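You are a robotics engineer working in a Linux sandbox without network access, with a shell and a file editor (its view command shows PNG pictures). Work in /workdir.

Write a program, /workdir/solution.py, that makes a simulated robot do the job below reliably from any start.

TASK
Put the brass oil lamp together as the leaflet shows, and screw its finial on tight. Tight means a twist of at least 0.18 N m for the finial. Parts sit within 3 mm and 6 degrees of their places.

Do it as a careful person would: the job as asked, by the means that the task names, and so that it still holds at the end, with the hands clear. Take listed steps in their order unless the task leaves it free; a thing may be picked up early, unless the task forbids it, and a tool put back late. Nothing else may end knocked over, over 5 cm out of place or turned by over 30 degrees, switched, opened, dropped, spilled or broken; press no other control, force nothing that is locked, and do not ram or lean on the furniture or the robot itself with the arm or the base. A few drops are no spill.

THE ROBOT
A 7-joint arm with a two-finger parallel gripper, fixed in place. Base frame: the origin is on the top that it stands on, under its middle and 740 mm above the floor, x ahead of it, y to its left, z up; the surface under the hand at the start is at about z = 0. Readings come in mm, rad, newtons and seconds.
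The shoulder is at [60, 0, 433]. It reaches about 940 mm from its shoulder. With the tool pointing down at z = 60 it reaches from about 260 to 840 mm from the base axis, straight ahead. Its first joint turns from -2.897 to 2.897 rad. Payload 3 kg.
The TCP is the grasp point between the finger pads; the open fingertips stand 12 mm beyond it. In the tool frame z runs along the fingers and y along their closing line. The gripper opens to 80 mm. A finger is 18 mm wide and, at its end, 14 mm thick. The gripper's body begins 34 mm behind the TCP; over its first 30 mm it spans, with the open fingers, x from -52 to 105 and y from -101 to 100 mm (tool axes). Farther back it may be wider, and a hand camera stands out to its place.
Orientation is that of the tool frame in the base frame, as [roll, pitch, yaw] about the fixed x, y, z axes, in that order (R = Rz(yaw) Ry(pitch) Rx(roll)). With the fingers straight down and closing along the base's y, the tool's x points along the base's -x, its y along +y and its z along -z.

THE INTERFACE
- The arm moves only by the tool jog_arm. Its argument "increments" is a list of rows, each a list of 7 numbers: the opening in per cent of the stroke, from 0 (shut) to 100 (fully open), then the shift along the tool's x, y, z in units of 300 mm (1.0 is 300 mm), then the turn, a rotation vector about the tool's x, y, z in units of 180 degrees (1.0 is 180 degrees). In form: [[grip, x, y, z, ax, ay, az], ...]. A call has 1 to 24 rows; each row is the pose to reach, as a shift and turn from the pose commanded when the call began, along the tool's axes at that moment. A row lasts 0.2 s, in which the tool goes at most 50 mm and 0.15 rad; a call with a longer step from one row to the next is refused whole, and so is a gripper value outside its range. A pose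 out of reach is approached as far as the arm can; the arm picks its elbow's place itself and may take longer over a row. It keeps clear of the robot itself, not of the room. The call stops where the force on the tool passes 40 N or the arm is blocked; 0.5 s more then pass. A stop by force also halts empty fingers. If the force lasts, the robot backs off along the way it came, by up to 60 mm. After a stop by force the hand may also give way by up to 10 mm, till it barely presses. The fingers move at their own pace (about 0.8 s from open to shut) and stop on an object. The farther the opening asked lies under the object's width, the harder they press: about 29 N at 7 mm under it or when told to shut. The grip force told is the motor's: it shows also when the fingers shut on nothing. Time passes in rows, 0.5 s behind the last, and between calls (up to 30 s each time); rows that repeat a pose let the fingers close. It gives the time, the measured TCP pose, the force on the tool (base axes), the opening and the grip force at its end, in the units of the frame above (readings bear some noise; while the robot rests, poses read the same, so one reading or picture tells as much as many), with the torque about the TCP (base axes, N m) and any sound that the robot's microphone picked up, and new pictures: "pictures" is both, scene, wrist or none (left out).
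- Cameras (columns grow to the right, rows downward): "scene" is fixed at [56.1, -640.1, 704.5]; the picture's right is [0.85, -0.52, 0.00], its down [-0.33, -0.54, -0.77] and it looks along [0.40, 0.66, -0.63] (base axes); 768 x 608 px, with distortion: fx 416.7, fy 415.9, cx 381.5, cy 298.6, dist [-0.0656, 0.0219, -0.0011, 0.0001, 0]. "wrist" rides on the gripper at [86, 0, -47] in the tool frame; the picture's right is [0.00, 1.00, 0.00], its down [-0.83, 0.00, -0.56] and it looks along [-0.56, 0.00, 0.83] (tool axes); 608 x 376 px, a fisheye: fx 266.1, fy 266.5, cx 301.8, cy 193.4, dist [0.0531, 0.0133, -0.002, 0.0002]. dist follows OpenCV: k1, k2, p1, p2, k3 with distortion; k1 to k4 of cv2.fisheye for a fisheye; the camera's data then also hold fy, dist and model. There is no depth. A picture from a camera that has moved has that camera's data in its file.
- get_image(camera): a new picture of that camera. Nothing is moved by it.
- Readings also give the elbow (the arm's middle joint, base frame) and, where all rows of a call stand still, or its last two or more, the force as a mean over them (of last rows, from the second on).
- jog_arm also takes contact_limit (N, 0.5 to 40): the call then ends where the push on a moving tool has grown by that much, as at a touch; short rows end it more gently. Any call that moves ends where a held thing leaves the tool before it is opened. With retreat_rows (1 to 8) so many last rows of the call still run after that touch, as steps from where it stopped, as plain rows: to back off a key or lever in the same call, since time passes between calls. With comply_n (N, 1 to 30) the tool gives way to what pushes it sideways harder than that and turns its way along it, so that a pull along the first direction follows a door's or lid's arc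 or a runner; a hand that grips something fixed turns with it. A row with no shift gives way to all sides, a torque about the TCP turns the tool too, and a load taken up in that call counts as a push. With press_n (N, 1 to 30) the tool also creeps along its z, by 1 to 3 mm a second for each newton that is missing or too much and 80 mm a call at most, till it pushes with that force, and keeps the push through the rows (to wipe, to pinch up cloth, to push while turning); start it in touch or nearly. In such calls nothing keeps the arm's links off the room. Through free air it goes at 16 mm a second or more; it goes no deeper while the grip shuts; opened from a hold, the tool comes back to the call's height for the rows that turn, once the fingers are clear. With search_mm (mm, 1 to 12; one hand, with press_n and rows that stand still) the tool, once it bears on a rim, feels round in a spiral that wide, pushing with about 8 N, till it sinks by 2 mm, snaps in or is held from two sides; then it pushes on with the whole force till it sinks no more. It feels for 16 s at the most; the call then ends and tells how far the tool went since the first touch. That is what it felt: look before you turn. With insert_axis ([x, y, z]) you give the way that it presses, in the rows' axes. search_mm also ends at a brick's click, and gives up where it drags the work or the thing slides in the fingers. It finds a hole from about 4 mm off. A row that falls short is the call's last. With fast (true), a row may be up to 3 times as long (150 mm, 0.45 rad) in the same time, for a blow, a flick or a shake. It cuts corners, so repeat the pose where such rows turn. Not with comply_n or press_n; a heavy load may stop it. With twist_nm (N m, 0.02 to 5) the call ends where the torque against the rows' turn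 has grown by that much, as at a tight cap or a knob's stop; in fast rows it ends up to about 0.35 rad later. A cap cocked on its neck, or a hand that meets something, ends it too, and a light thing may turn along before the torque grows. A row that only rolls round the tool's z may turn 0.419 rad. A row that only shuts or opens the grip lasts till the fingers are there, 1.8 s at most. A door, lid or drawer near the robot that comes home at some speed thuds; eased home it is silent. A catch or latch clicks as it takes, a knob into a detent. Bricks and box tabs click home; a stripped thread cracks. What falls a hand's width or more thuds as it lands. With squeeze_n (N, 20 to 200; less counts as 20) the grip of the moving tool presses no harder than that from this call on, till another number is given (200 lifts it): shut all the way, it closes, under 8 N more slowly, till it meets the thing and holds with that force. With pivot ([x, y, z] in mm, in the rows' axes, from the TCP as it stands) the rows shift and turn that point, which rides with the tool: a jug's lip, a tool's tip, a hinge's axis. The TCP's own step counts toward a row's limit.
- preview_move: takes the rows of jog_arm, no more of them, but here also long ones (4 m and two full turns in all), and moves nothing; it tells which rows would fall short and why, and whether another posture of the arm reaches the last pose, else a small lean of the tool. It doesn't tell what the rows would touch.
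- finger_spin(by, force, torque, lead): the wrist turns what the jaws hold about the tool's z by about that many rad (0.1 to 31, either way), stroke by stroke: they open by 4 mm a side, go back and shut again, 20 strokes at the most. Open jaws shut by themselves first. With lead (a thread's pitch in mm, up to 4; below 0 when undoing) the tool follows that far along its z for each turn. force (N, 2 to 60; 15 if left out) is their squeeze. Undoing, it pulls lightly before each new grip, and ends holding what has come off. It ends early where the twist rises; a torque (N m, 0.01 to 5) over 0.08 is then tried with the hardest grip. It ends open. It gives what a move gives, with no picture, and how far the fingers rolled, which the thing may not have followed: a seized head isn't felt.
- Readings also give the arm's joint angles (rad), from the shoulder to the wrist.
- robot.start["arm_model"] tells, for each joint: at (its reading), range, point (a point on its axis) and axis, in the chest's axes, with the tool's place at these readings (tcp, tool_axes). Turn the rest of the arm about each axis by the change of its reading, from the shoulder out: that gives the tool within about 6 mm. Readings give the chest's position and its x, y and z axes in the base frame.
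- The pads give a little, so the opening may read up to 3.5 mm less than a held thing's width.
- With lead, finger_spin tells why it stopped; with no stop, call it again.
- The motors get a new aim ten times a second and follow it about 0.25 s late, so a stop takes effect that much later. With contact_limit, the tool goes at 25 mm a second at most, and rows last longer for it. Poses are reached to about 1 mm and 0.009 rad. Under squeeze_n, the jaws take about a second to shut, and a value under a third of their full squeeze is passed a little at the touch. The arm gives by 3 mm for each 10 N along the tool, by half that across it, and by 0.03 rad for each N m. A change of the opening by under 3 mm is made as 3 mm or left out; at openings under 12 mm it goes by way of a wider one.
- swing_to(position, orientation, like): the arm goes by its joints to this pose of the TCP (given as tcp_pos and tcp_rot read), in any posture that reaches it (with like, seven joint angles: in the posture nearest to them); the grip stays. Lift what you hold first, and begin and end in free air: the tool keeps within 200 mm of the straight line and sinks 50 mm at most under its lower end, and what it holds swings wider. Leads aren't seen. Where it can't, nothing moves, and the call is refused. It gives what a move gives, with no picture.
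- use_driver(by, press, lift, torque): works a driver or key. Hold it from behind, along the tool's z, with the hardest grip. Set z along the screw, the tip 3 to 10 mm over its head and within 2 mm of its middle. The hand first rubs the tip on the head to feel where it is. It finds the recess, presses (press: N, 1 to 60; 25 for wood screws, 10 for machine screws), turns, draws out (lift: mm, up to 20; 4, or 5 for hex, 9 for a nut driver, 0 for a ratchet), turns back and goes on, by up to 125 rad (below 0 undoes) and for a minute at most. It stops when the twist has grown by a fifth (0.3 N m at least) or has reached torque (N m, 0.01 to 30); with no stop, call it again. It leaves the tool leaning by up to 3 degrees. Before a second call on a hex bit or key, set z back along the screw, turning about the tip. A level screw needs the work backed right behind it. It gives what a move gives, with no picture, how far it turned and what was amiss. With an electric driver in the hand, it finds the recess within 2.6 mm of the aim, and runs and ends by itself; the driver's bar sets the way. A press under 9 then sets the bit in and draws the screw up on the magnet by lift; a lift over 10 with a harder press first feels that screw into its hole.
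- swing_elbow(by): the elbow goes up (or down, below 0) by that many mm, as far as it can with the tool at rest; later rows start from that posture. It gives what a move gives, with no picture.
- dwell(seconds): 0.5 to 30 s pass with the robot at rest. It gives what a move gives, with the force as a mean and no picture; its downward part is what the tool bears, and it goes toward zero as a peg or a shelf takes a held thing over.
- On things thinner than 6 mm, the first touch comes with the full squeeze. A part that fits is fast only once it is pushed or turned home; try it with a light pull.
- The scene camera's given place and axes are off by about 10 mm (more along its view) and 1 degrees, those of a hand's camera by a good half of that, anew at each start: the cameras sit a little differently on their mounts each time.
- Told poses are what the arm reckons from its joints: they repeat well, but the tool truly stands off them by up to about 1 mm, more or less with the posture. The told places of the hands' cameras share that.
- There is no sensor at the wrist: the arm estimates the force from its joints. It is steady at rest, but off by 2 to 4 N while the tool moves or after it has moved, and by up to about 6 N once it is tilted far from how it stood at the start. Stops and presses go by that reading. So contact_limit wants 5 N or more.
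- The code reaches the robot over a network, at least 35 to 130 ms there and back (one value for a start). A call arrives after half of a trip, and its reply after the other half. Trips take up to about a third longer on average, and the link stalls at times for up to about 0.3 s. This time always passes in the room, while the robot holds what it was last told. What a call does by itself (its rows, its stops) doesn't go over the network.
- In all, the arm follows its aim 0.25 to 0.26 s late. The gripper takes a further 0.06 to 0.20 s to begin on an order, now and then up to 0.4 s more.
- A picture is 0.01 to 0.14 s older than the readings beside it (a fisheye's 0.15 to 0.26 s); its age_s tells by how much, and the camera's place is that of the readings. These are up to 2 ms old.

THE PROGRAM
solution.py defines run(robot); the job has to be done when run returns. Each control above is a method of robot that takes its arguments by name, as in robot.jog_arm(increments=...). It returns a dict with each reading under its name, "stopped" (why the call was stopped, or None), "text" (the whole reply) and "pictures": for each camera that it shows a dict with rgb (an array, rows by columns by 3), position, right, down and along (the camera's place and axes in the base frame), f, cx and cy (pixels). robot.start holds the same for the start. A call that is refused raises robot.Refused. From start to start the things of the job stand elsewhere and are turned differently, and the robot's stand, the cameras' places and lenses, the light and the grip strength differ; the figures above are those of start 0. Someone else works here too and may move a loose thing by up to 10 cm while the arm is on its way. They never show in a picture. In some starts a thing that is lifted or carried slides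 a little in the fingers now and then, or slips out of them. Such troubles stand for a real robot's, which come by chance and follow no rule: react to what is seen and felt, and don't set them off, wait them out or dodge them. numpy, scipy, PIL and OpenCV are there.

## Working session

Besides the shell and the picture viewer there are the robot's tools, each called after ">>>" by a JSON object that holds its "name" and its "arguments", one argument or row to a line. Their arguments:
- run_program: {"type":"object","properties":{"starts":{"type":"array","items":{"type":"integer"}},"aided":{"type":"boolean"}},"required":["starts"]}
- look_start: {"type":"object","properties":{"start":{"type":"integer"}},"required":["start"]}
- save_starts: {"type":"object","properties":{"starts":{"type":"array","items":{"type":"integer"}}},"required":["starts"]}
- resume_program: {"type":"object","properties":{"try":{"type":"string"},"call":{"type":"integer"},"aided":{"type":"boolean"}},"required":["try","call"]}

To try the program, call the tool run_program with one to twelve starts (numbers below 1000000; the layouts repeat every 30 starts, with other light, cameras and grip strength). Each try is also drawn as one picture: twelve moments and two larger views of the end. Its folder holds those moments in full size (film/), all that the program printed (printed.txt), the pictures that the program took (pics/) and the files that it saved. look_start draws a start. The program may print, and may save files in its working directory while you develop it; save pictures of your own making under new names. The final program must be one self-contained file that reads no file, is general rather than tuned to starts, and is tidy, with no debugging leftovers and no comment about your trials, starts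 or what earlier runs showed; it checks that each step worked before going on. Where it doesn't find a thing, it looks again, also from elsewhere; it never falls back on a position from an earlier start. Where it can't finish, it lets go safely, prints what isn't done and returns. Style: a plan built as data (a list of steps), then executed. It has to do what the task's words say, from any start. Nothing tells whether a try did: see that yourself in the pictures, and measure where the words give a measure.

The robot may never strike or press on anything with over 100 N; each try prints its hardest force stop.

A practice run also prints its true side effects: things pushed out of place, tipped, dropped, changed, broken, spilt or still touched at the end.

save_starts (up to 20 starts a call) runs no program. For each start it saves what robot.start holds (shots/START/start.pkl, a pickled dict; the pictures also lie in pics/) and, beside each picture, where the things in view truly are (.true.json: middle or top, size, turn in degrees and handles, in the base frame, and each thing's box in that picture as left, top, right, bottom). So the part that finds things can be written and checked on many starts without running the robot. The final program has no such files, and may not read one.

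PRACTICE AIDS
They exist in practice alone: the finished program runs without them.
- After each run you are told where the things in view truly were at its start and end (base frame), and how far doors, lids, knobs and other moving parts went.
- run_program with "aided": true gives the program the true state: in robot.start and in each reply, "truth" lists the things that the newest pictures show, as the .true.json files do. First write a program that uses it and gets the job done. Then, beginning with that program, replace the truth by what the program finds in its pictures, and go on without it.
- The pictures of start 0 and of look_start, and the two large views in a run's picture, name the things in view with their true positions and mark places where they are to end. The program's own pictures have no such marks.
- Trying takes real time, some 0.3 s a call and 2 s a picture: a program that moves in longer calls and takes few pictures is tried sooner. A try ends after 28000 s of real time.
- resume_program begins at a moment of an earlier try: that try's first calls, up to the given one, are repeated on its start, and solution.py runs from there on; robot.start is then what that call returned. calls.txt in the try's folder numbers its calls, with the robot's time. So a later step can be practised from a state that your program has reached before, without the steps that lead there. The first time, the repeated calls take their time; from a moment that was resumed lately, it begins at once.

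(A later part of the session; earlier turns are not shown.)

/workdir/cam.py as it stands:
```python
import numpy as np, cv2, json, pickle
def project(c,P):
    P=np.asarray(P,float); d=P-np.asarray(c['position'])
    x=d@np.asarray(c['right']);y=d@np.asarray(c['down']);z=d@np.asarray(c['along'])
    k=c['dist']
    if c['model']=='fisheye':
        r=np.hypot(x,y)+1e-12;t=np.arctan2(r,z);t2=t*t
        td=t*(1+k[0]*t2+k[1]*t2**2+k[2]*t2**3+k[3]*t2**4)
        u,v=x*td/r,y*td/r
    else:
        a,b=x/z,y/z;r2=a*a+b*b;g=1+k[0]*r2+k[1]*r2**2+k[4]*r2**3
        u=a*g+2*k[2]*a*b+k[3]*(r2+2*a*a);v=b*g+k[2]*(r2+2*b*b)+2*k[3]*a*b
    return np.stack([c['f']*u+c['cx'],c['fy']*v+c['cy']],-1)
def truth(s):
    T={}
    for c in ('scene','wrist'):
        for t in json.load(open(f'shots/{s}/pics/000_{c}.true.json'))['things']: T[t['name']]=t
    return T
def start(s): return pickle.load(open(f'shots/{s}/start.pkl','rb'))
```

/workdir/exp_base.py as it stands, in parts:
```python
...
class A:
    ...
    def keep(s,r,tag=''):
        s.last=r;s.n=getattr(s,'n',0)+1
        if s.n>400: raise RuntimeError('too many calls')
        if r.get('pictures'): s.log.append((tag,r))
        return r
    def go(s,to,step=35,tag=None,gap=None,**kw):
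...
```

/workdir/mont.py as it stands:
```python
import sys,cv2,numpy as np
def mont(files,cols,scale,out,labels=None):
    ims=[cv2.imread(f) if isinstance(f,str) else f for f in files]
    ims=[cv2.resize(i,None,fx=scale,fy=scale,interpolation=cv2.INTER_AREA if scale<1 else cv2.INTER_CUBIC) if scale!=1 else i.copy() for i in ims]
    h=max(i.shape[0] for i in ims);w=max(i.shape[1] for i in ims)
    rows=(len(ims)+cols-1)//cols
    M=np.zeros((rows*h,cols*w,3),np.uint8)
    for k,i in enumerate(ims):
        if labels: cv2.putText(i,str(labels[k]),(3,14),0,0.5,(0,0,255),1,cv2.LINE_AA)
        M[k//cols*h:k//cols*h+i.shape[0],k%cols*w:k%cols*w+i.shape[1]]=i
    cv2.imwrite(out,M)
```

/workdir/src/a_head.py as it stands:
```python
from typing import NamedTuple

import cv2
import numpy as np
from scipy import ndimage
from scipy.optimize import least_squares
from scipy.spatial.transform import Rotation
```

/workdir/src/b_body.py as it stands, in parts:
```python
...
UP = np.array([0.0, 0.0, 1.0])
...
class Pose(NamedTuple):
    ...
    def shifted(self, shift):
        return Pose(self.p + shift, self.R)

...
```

>>> {"name": "resume_program", "arguments": {
  "try": "009_start12",
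  "call": 118,
  "aided": true
}}

```text
start 12: the program ran to its end; ended at 270 s after 15 calls; force stops 0; side effects: oil small dish is still touched; picture: runs/010_start12/film.png
truly, at the start (base frame, mm): lamp foot middle [476.0, 79.0, 103.0], turned -153.0 degrees; bell piece middle [280.0, -8.0, 9.0], turned -168.0 degrees; vase piece middle [731.0, 270.0, 15.0], turned -6.0 degrees; disc piece middle [322.0, -103.0, 6.0], turned -146.0 degrees; spool piece middle [566.0, 196.0, 12.0], turned -32.0 degrees; large oil dish middle [168.0, -223.0, 13.0], turned -146.0 degrees; ball piece middle [527.0, 289.0, 10.0], turned 103.0 degrees; small oil dish middle [312.0, 131.0, 11.0], turned -60.0 degrees; cone piece middle [373.0, -21.0, 6.0], turned 38.0 degrees; finial middle [338.0, 323.0, 14.0], turned -177.0 degrees; leaflet middle [678.0, -82.0, 133.0], turned -138.0 degrees
truly, at the end (base frame, mm): lamp foot middle [476.0, 79.0, 103.0], turned -153.0 degrees; bell piece middle [476.0, 79.0, 41.0], turned -103.0 degrees; vase piece middle [476.0, 79.0, 65.0], turned 36.0 degrees; disc piece middle [476.0, 79.0, 86.0], turned -61.0 degrees; spool piece middle [475.0, 79.0, 104.0], turned 27.0 degrees; large oil dish middle [415.0, 181.0, 13.0], turned 11.0 degrees; ball piece middle [476.0, 78.0, 126.0], turned 141.0 degrees; small oil dish middle [312.0, 131.0, 122.0], turned -60.0 degrees; cone piece middle [373.0, -21.0, 6.0], turned 38.0 degrees; finial middle [338.0, 323.0, 14.0], turned -177.0 degrees; leaflet middle [678.0, -82.0, 133.0], turned -138.0 degrees
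2 248.6 21.6 24.2 [-1.2, 0.4, -2.2] [([312.0, 131.0, 13.0], 0)]
5 249.7 21.6 23.6 [-2.7, 0.8, -3.3] [([312.0, 131.0, 17.0], 0)]
10 250.9 21.6 23.8 [-0.9, -0.9, -2.2] [([312.0, 132.0, 21.0], 0)]
20 252.3 21.6 24.0 [-1.6, 1.0, -3.7] [([312.0, 130.0, 31.0], 0)]
30 253.7 21.6 23.6 [-1.6, -0.4, -3.3] [([312.0, 131.0, 41.0], 1)]
45 255.3 21.6 24.2 [-1.0, 0.6, -3.5] [([312.0, 130.0, 56.0], 0)]
60 256.9 21.6 24.2 [-1.0, 0.0, -2.8] [([311.0, 131.0, 71.0], 0)]
80 258.9 21.6 24.1 [-1.3, 0.2, -2.0] [([311.0, 130.0, 91.0], 0)]
110 261.4 21.6 24.2 [-1.7, -0.9, -2.9] [([312.0, 131.0, 121.0], 0)]
262.9 21.6 24.2 [0.0, 0.0, -0.9] [([312.0, 231.0, 121.0], 0)]
264.3 21.6 24.2 [-1.6, 0.4, -1.2] [([313.0, 130.0, 121.0], 0)]
265.8 21.6 24.4 [-0.8, -0.7, -1.5] [([311.0, 231.0, 121.0], 0)]
267.2 21.6 24.4 [-0.9, 0.9, -1.6] [([313.0, 131.0, 121.0], 0)]
268.6 21.6 23.5 [-1.2, -1.9, -3.7] [([313.0, 231.0, 122.0], 0)]
270.0 21.6 24.4 [-2.9, -0.2, -2.1] [([312.0, 131.0, 122.0], 0)]
```

```bash
cd /workdir; cat > job.py <<'E'
def job(robot,a):
    a.grip=0
    G=a.pose
    def show(r,*x): print(*x,r['time'],r['finger_gap'],r['finger_force'],r['contact_force'],r.get('heard'),[(t['centre'],t['tilt']) for t in r['truth'] if t['name']=='large oil dish'])
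    show(a.keep(robot.dwell(seconds=0.5))|{'truth':[]})
    for h in (5,20,45):
        r=a.go(G.shifted(h*UP),step=4,tag='lift');show(r,h)
    H=a.pose
    for step in (10,20,35,49):
        for d in ([0,0,200],[0,0,0],[200,0,0],[0,0,0]):
            r=a.go(H.shifted(np.array(d,float)),step=step,tag='carry');show(r,step,d)
            if r['finger_gap']<5: return
E
cat src/a_head.py src/b_body.py exp_base.py job.py > solution.py; sed -n '84,92p' runs/009_start12/calls.txt
```

```text
84 171.7 s jog_arm
85 173.9 s jog_arm
86 175.5 s jog_arm
87 176.8 s jog_arm
88 178.0 s jog_arm
89 180.4 s jog_arm
90 183.0 s swing_to
91 184.8 s jog_arm
92 186.0 s jog_arm
```

>>> {"name": "resume_program", "arguments": {
  "try": "009_start12",
  "call": 86,
  "aided": true
}}

```text
start 12: the program ran to its end; ended at 230 s after 20 calls; force stops 0; side effects: oil big dish is still touched; picture: runs/011_start12/film.png
truly, at the start (base frame, mm): lamp foot middle [476.0, 79.0, 103.0], turned -153.0 degrees; bell piece middle [280.0, -8.0, 9.0], turned -168.0 degrees; vase piece middle [731.0, 270.0, 15.0], turned -6.0 degrees; disc piece middle [322.0, -103.0, 6.0], turned -146.0 degrees; spool piece middle [566.0, 196.0, 12.0], turned -32.0 degrees; large oil dish middle [168.0, -223.0, 13.0], turned -146.0 degrees; ball piece middle [527.0, 289.0, 10.0], turned 103.0 degrees; small oil dish middle [312.0, 131.0, 11.0], turned -60.0 degrees; cone piece middle [373.0, -21.0, 6.0], turned 38.0 degrees; finial middle [338.0, 323.0, 14.0], turned -177.0 degrees; leaflet middle [678.0, -82.0, 133.0], turned -138.0 degrees
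truly, at the end (base frame, mm): lamp foot middle [476.0, 79.0, 103.0], turned -153.0 degrees; bell piece middle [476.0, 79.0, 41.0], turned -103.0 degrees; vase piece middle [476.0, 79.0, 65.0], turned 36.0 degrees; disc piece middle [476.0, 79.0, 86.0], turned -61.0 degrees; spool piece middle [475.0, 79.0, 104.0], turned 27.0 degrees; large oil dish middle [167.0, -224.0, 48.0], turned -144.0 degrees; ball piece middle [527.0, 289.0, 10.0], turned 103.0 degrees; small oil dish middle [312.0, 131.0, 11.0], turned -60.0 degrees; cone piece middle [373.0, -21.0, 6.0], turned 38.0 degrees; finial middle [338.0, 323.0, 14.0], turned -177.0 degrees
176.6 21.4 24.2 [-1.7, 2.1, 0.5] None []
5 177.8 21.4 24.0 [-0.7, 1.0, -4.4] None [([167.0, -223.0, 18.0], 0)]
20 179.5 21.4 24.4 [-0.6, 1.2, -4.6] None [([167.0, -223.0, 34.0], 0)]
45 181.7 21.4 24.2 [-1.2, 0.8, -3.1] None [([168.0, -223.0, 58.0], 0)]
10 [0, 0, 200] 186.7 21.4 24.4 [-2.4, 0.7, -3.6] None [([167.0, -222.0, 259.0], 0)]
10 [0, 0, 0] 191.7 21.4 24.0 [-2.7, 0.3, -1.7] None [([168.0, -224.0, 58.0], 0)]
10 [200, 0, 0] 196.6 21.4 24.0 [-1.8, -0.3, -3.8] None [([368.0, -223.0, 59.0], 0)]
10 [0, 0, 0] 201.6 21.4 24.3 [-1.1, -0.4, -4.0] None [([168.0, -223.0, 58.0], 0)]
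20 [0, 0, 200] 204.4 21.4 23.6 [-0.9, -1.2, -4.4] None [([169.0, -222.0, 258.0], 0)]
20 [0, 0, 0] 207.2 21.4 24.1 [-2.3, -1.1, -2.1] None [([168.0, -224.0, 58.0], 0)]
20 [200, 0, 0] 210.3 21.4 24.5 [-1.2, 0.8, -3.4] None [([367.0, -223.0, 59.0], 0)]
20 [0, 0, 0] 213.1 21.4 24.5 [-0.8, 2.1, -2.0] None [([168.0, -223.0, 59.0], 0)]
35 [0, 0, 200] 215.5 21.4 23.4 [-1.2, 0.3, -4.3] None [([168.0, -222.0, 258.0], 0)]
35 [0, 0, 0] 217.7 21.4 24.0 [-2.7, 0.0, -3.3] None [([169.0, -224.0, 58.0], 0)]
35 [200, 0, 0] 219.7 21.4 23.4 [-2.3, 0.1, -4.2] None [([369.0, -223.0, 54.0], 0)]
35 [0, 0, 0] 221.7 21.4 24.2 [-0.8, 0.2, -4.4] None [([167.0, -223.0, 53.0], 0)]
49 [0, 0, 200] 224.0 21.4 23.8 [-1.1, 0.5, -4.3] None [([168.0, -223.0, 247.0], 1)]
49 [0, 0, 0] 226.2 21.4 24.3 [-0.3, 0.2, -2.8] None [([170.0, -224.0, 49.0], 1)]
49 [200, 0, 0] 228.0 21.4 23.7 [-1.5, 0.3, -4.3] None [([368.0, -222.0, 49.0], 1)]
49 [0, 0, 0] 229.8 21.4 23.4 [-0.7, -0.4, -3.4] None [([167.0, -224.0, 48.0], 1)]
```

```bash
cd /workdir; cat > tmp/ortho.py <<'E'
import sys;sys.path.insert(0,'/workdir')
from cam import *;from mont import mont
ims=[]
g=np.arange(-700,1100,5.);X,Y=np.meshgrid(g,-np.arange(-900,1000,5.));P=np.stack([X,Y,0*X],-1)
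for s in range(30):
    st=start(s);c=st['pictures']['scene'];uv=project(c,P).astype(np.float32)
    d=P-np.array(c['position']);ok=d@np.array(c['along'])>0.55*np.linalg.norm(d,axis=-1)
    im=cv2.remap(c['rgb'][...,::-1].copy(),uv[...,0],uv[...,1],1);im[~ok]=0
    im=np.clip(im*1.6,0,255).astype(np.uint8)
    f=lambda x,y:(int((x+700)/5),int((900-y)/5))
    cv2.circle(im,f(60,0),100,(255,255,255),1)
    for n,t in truth(s).items():
        x,y=t['centre'][:2]
        if n=='leaflet':
            a=np.radians(t['yaw']);ex=np.array([np.cos(a),np.sin(a)]);ey=np.array([-ex[1],ex[0]])
            cv2.polylines(im,[np.array([f(*(np.array([x,y])+i*210*ex+j*96*ey)) for i,j in((1,1),(1,-1),(-1,-1),(-1,1))])],True,(255,0,0),1)
        else: cv2.circle(im,f(x,y),3,(0,0,255) if n=='lamp foot' else (0,255,255),1)
    ims.append(im)
mont(ims[:15],5,1,'tmp/m.png',list(range(15)));mont(ims[15:],5,1,'tmp/m2.png',list(range(15,30)))
print(truth(0)['leaflet'])
E
python3 tmp/ortho.py
```

```text
Traceback (most recent call last):
  File "/workdir/tmp/ortho.py", line 20, in <module>
    print(truth(0)['leaflet'])
          ~~~~~~~~^^^^^^^^^^^
KeyError: 'leaflet'
```

View /workdir/tmp/m.png

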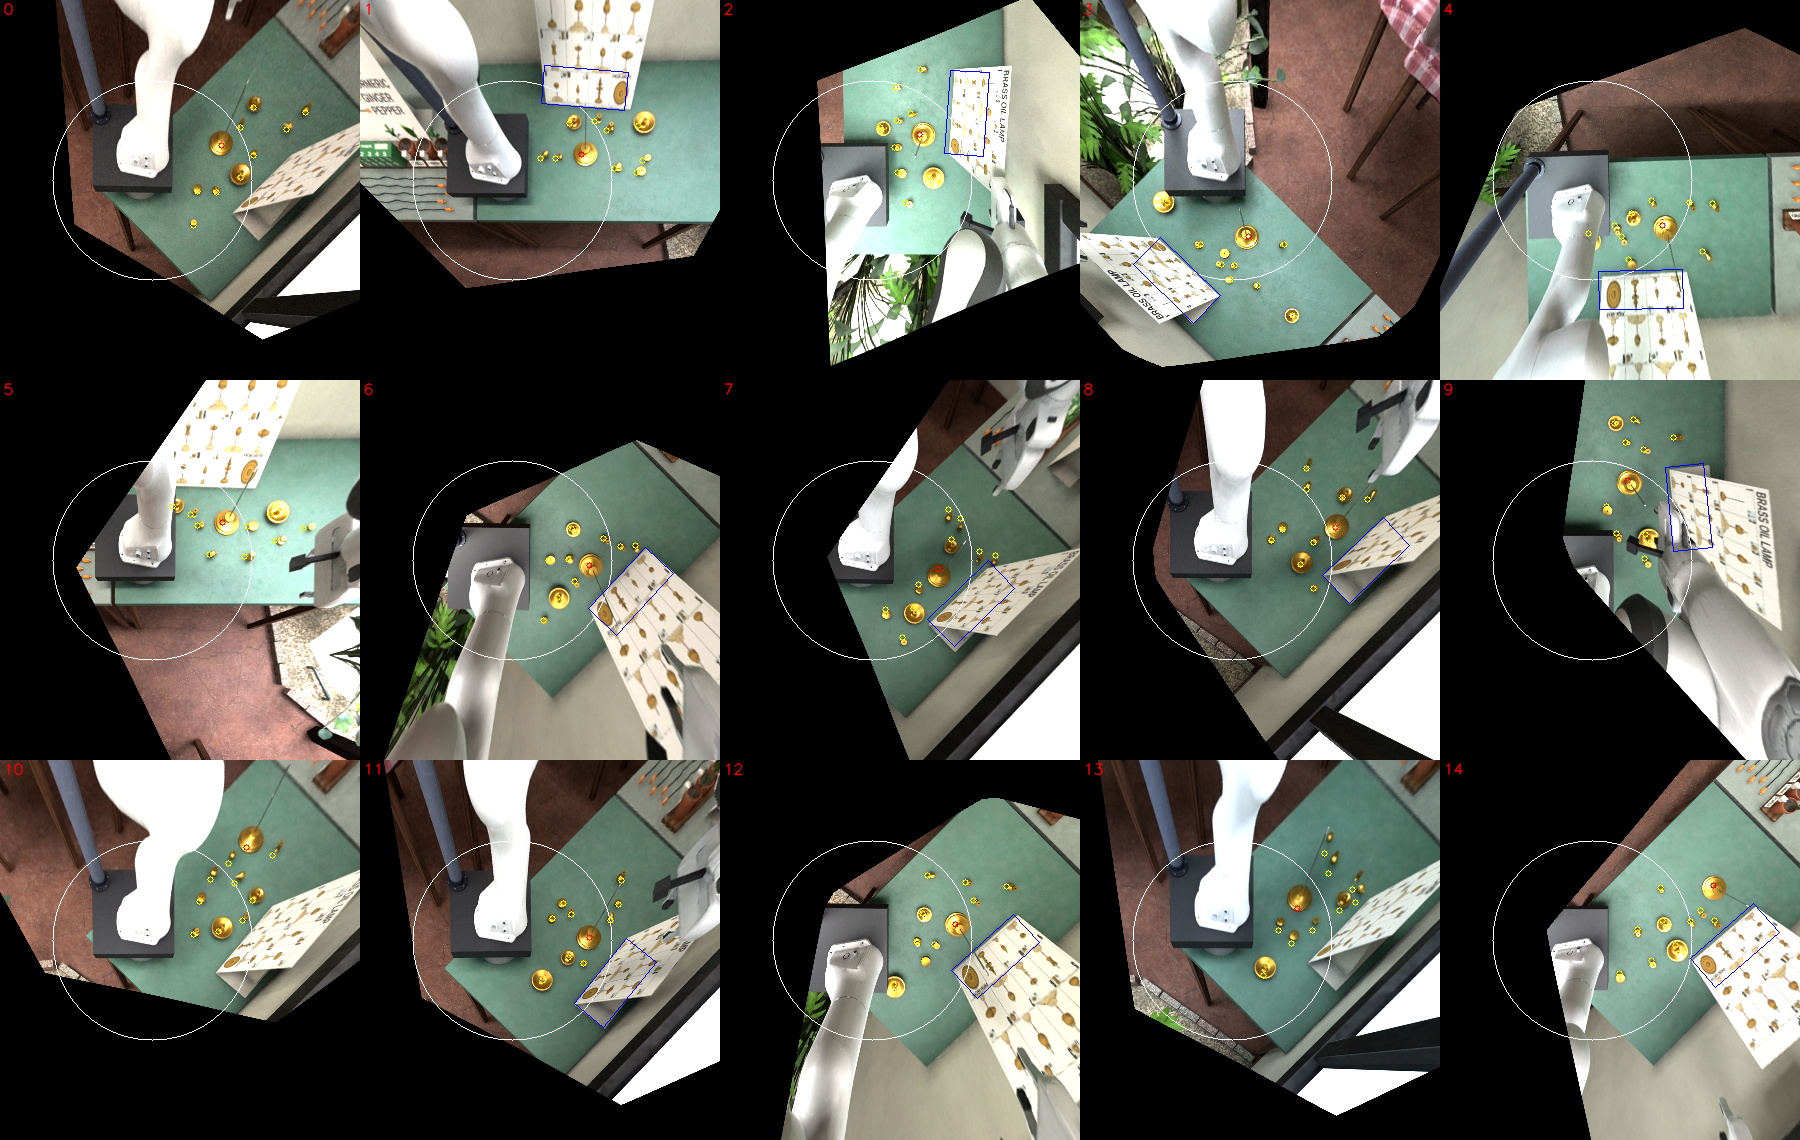

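View /workdir/tmp/m2.png

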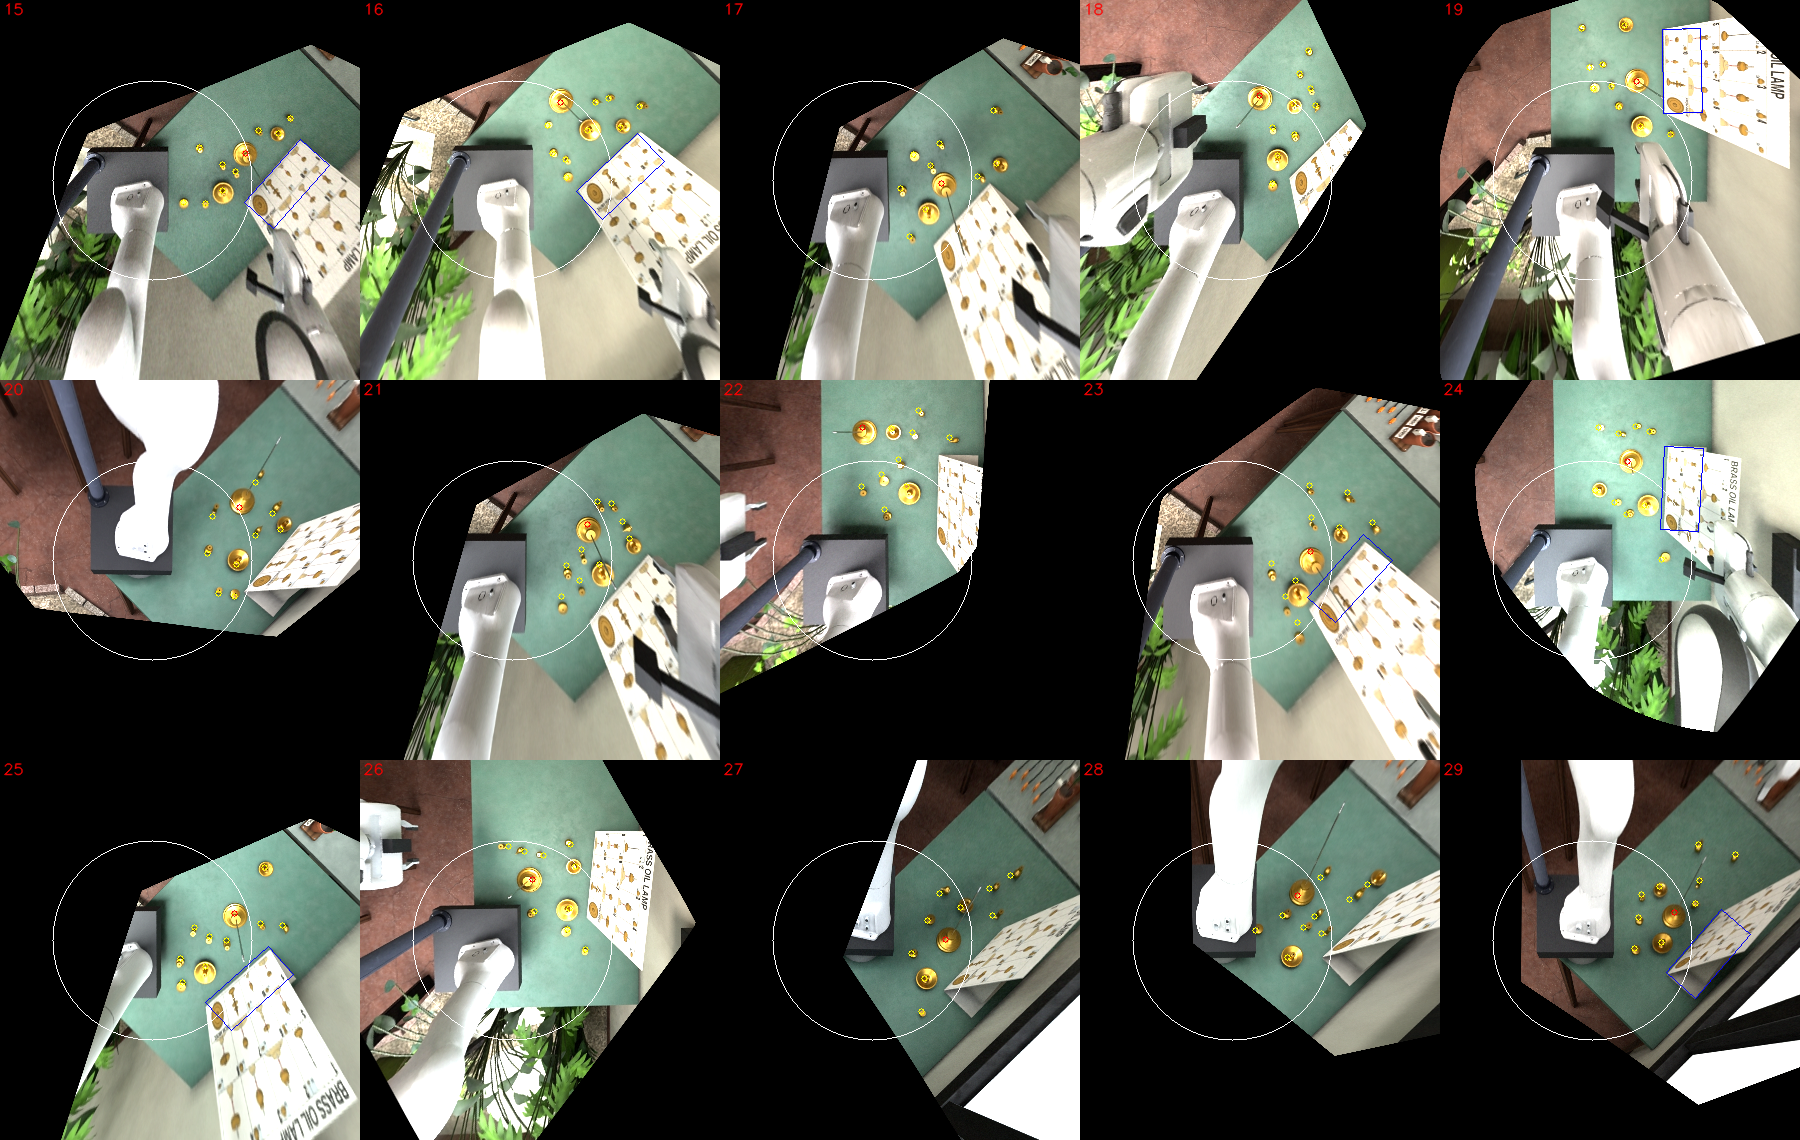

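```bash
cd /workdir; python3 - <<'E'
import pickle,numpy as np,cv2
from cam import *;from mont import mont
L=pickle.load(open('runs/007_start12/log.pkl','rb'))
print([t for t,r in L])
ims=[];lab=[]
for t,r in L:
    if t and (t.startswith('cal') or t.startswith('hover') or t.startswith('after')):
        c=r['pictures']['wrist'];u=project(c,[476,79,207.]);im=cv2.copyMakeBorder(c['rgb'][...,::-1].copy(),100,100,100,100,0)
        x,y=(u+100).astype(int);ims.append(im[y-90:y+40,x-65:x+65]);lab.append(t)
mont(ims,5,2.6,'tmp/m.png',lab)
E
```

```text
['cal', 'cal', 'cal', 'cal', 'cal', 'cal', 'small', 'small', 'small', 'small', 'look bell piece', 'pre bell piece', 'at bell piece', 'shut bell piece', 'lift bell piece', 'hover bell piece', 'near bell piece', 'in bell piece', 'open bell piece', 'after bell piece', 'look vase piece', 'pre vase piece', 'at vase piece', 'shut vase piece', 'lift vase piece', 'hover vase piece', 'near vase piece', 'in vase piece', 'open vase piece', 'after vase piece', 'look disc piece', 'pre disc piece', 'at disc piece', 'shut disc piece', 'lift disc piece']
```

View /workdir/tmp/m.png

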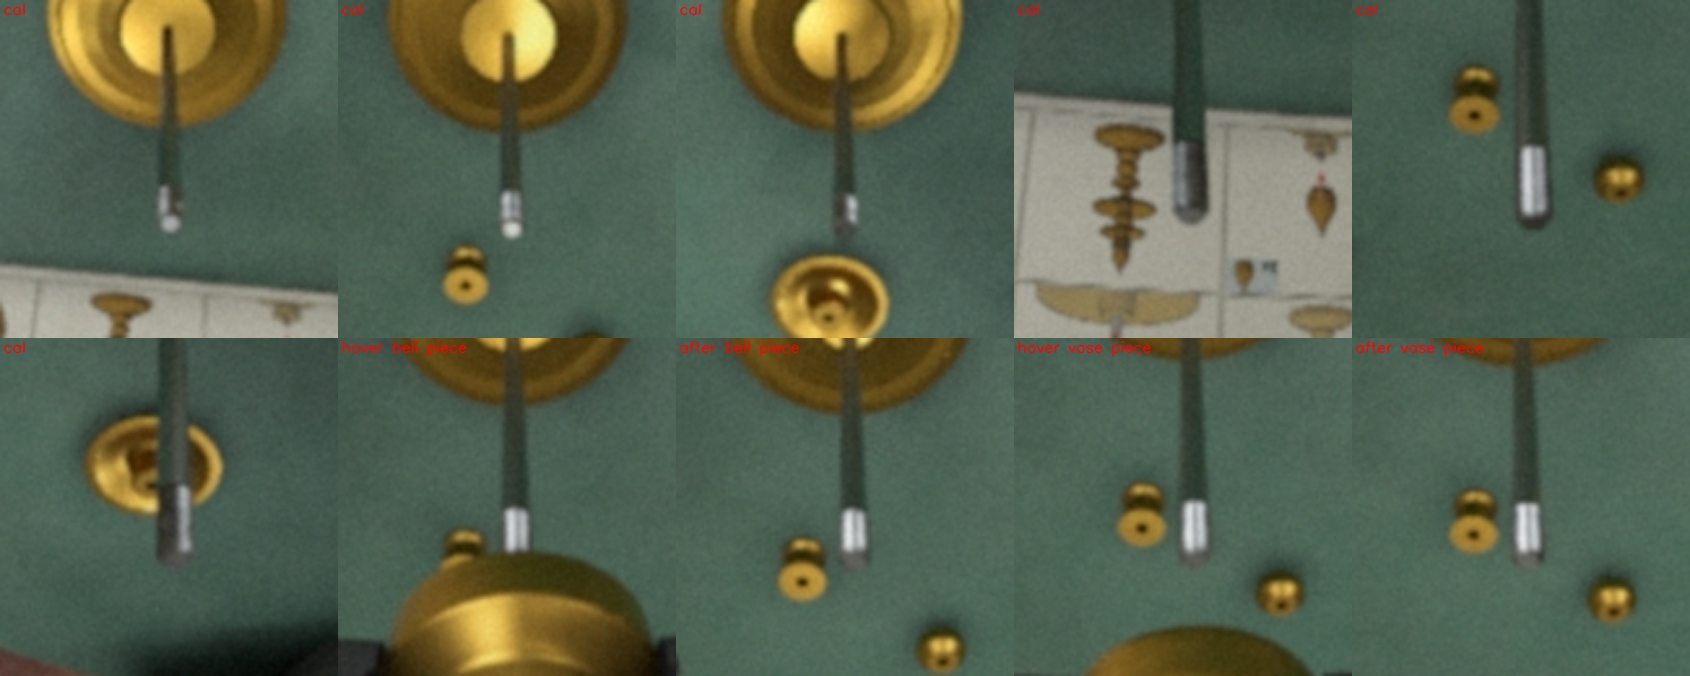

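```bash
cd /workdir; python3 - <<'E'
from cam import *
t=truth(12);print(t['finial']);print(t['leaflet']);print(t['lamp foot'])
print([truth(s)['finial']['tilt'] for s in range(30) if 'finial' in truth(s)])
print(open('all_truth.txt').read()[:600])
import pickle,cv2
from mont import mont
L=pickle.load(open('runs/005_start12/log.pkl','rb'))
print([ (x[0] if isinstance(x,tuple) else type(x)) for x in L])
E
ls runs/005_start12/pics | head -40
```

```text
{'name': 'finial', 'centre': [338.0, 323.0, 14.0], 'size': [27.0, 27.0, 44.0], 'yaw': -177.0, 'tilt': 90, 'foot_top_z': [0.0, 27.0], 'box': [528, 0, 561, 45]}
{'name': 'leaflet', 'centre': [678.0, -82.0, 133.0], 'size': [420.0, 193.0, 265.0], 'yaw': -138.0, 'tilt': 0, 'foot_top_z': [0.0, 265.0], 'box': [40, 81, 383, 401]}
{'name': 'lamp foot', 'centre': [476.0, 79.0, 103.0], 'size': [120.0, 120.0, 207.0], 'yaw': -153.0, 'tilt': 0, 'foot_top_z': [0.0, 207.0], 'box': [339, 44, 468, 167]}
[90, 90, 90, 90, 90, 90, 90, 90, 90, 90, 90, 90, 90, 90, 90, 90, 90, 90, 90, 90, 90, 90, 90, 90, 90, 90, 90, 90, 90, 90]
0 [301.4, 344.3, 260.0] [-3.14, 0.0, 3.14] [  56.1 -640.1  704.5] [ 0.4037  0.6598 -0.6338] 416.7 266.1
     ball piece [568.0, 121.0, 10.0] [30.0, 30.0, 20.0] 75.0 0 [0.0, 20.0] {}
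     bell piece [381.0, -61.0, 9.0] [40.0, 40.0, 18.0] -131.0 0 [0.0, 18.0] {}
     cone piece [269.0, -228.0, 6.0] [30.0, 30.0, 12.0] -83.0 0 [0.0, 12.0] {}
     disc piece [288.0, -59.0, 6.0] [46.0, 46.0, 12.0] -145.0 0 [0.0, 12.0] {}
     finial [732.0, 255.0, 14.0] [27.0, 27.0, 44.0] 158.0 90 [0.0, 27.0] {}
     lamp foot [405.0, 174.0, 103.0] [120.0, 120.0, 207.0] 129.0 0 [0.0, 207.0] {}
     large oil dish [5
['', 'hand', 'hand', 'hand', 'hand', 'finial', 'finial', 'small oil dish', 'small oil dish', 'small oil dish', 'small oil dish', 'ball piece', 'ball piece', 'ball piece', 'ball piece', 'vase piece', 'vase piece', 'vase piece', 'vase piece', 'spool piece', 'spool piece', 'spool piece', 'spool piece', 'disc piece', 'disc piece', 'disc piece', 'disc piece', 'large oil dish', 'large oil dish', 'large oil dish', 'large oil dish']
000_scene.json
000_scene.png
000_wrist.json
000_wrist.png
001_scene.json
001_scene.png
001_wrist.json
001_wrist.png
003_wrist.json
003_wrist.png
005_wrist.json
005_wrist.png
007_wrist.json
007_wrist.png
010_scene.json
010_scene.png
012_scene.json
012_scene.png
014_scene.json
014_scene.png
016_scene.json
016_scene.png
019_wrist.json
019_wrist.png
020_wrist.json
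020_wrist.png
026_wrist.json
026_wrist.png
027_wrist.json
027_wrist.png
031_wrist.json
031_wrist.png
032_wrist.json
032_wrist.png
037_wrist.json
037_wrist.png
038_wrist.json
038_wrist.png
042_wrist.json
042_wrist.png
```

```bash
cd /workdir; python3 - <<'E'
from cam import *
import pickle,cv2
from mont import mont
t=truth(12)
L=pickle.load(open('runs/005_start12/log.pkl','rb'))
ims=[];lab=[]
for n,r in L[5:]:
    c=r['pictures']['wrist'];p=np.array(t[n]['centre']);u=project(c,p);d=p-np.array(c['position']);D=np.linalg.norm(d)
    w=int(266/D*max(t[n]['size'])*0.75)
    im=cv2.copyMakeBorder(c['rgb'][...,::-1].copy(),200,200,200,200,0);x,y=(u+200).astype(int)
    ims.append(cv2.resize(im[y-w:y+w,x-w:x+w],(280,280),interpolation=cv2.INTER_CUBIC));lab.append('%s %d %d'%(n[:6],D,np.degrees(np.arccos(-d[2]/D))))
mont(ims,6,1,'tmp/m.png',lab)
E
```

```text
(no output)
```

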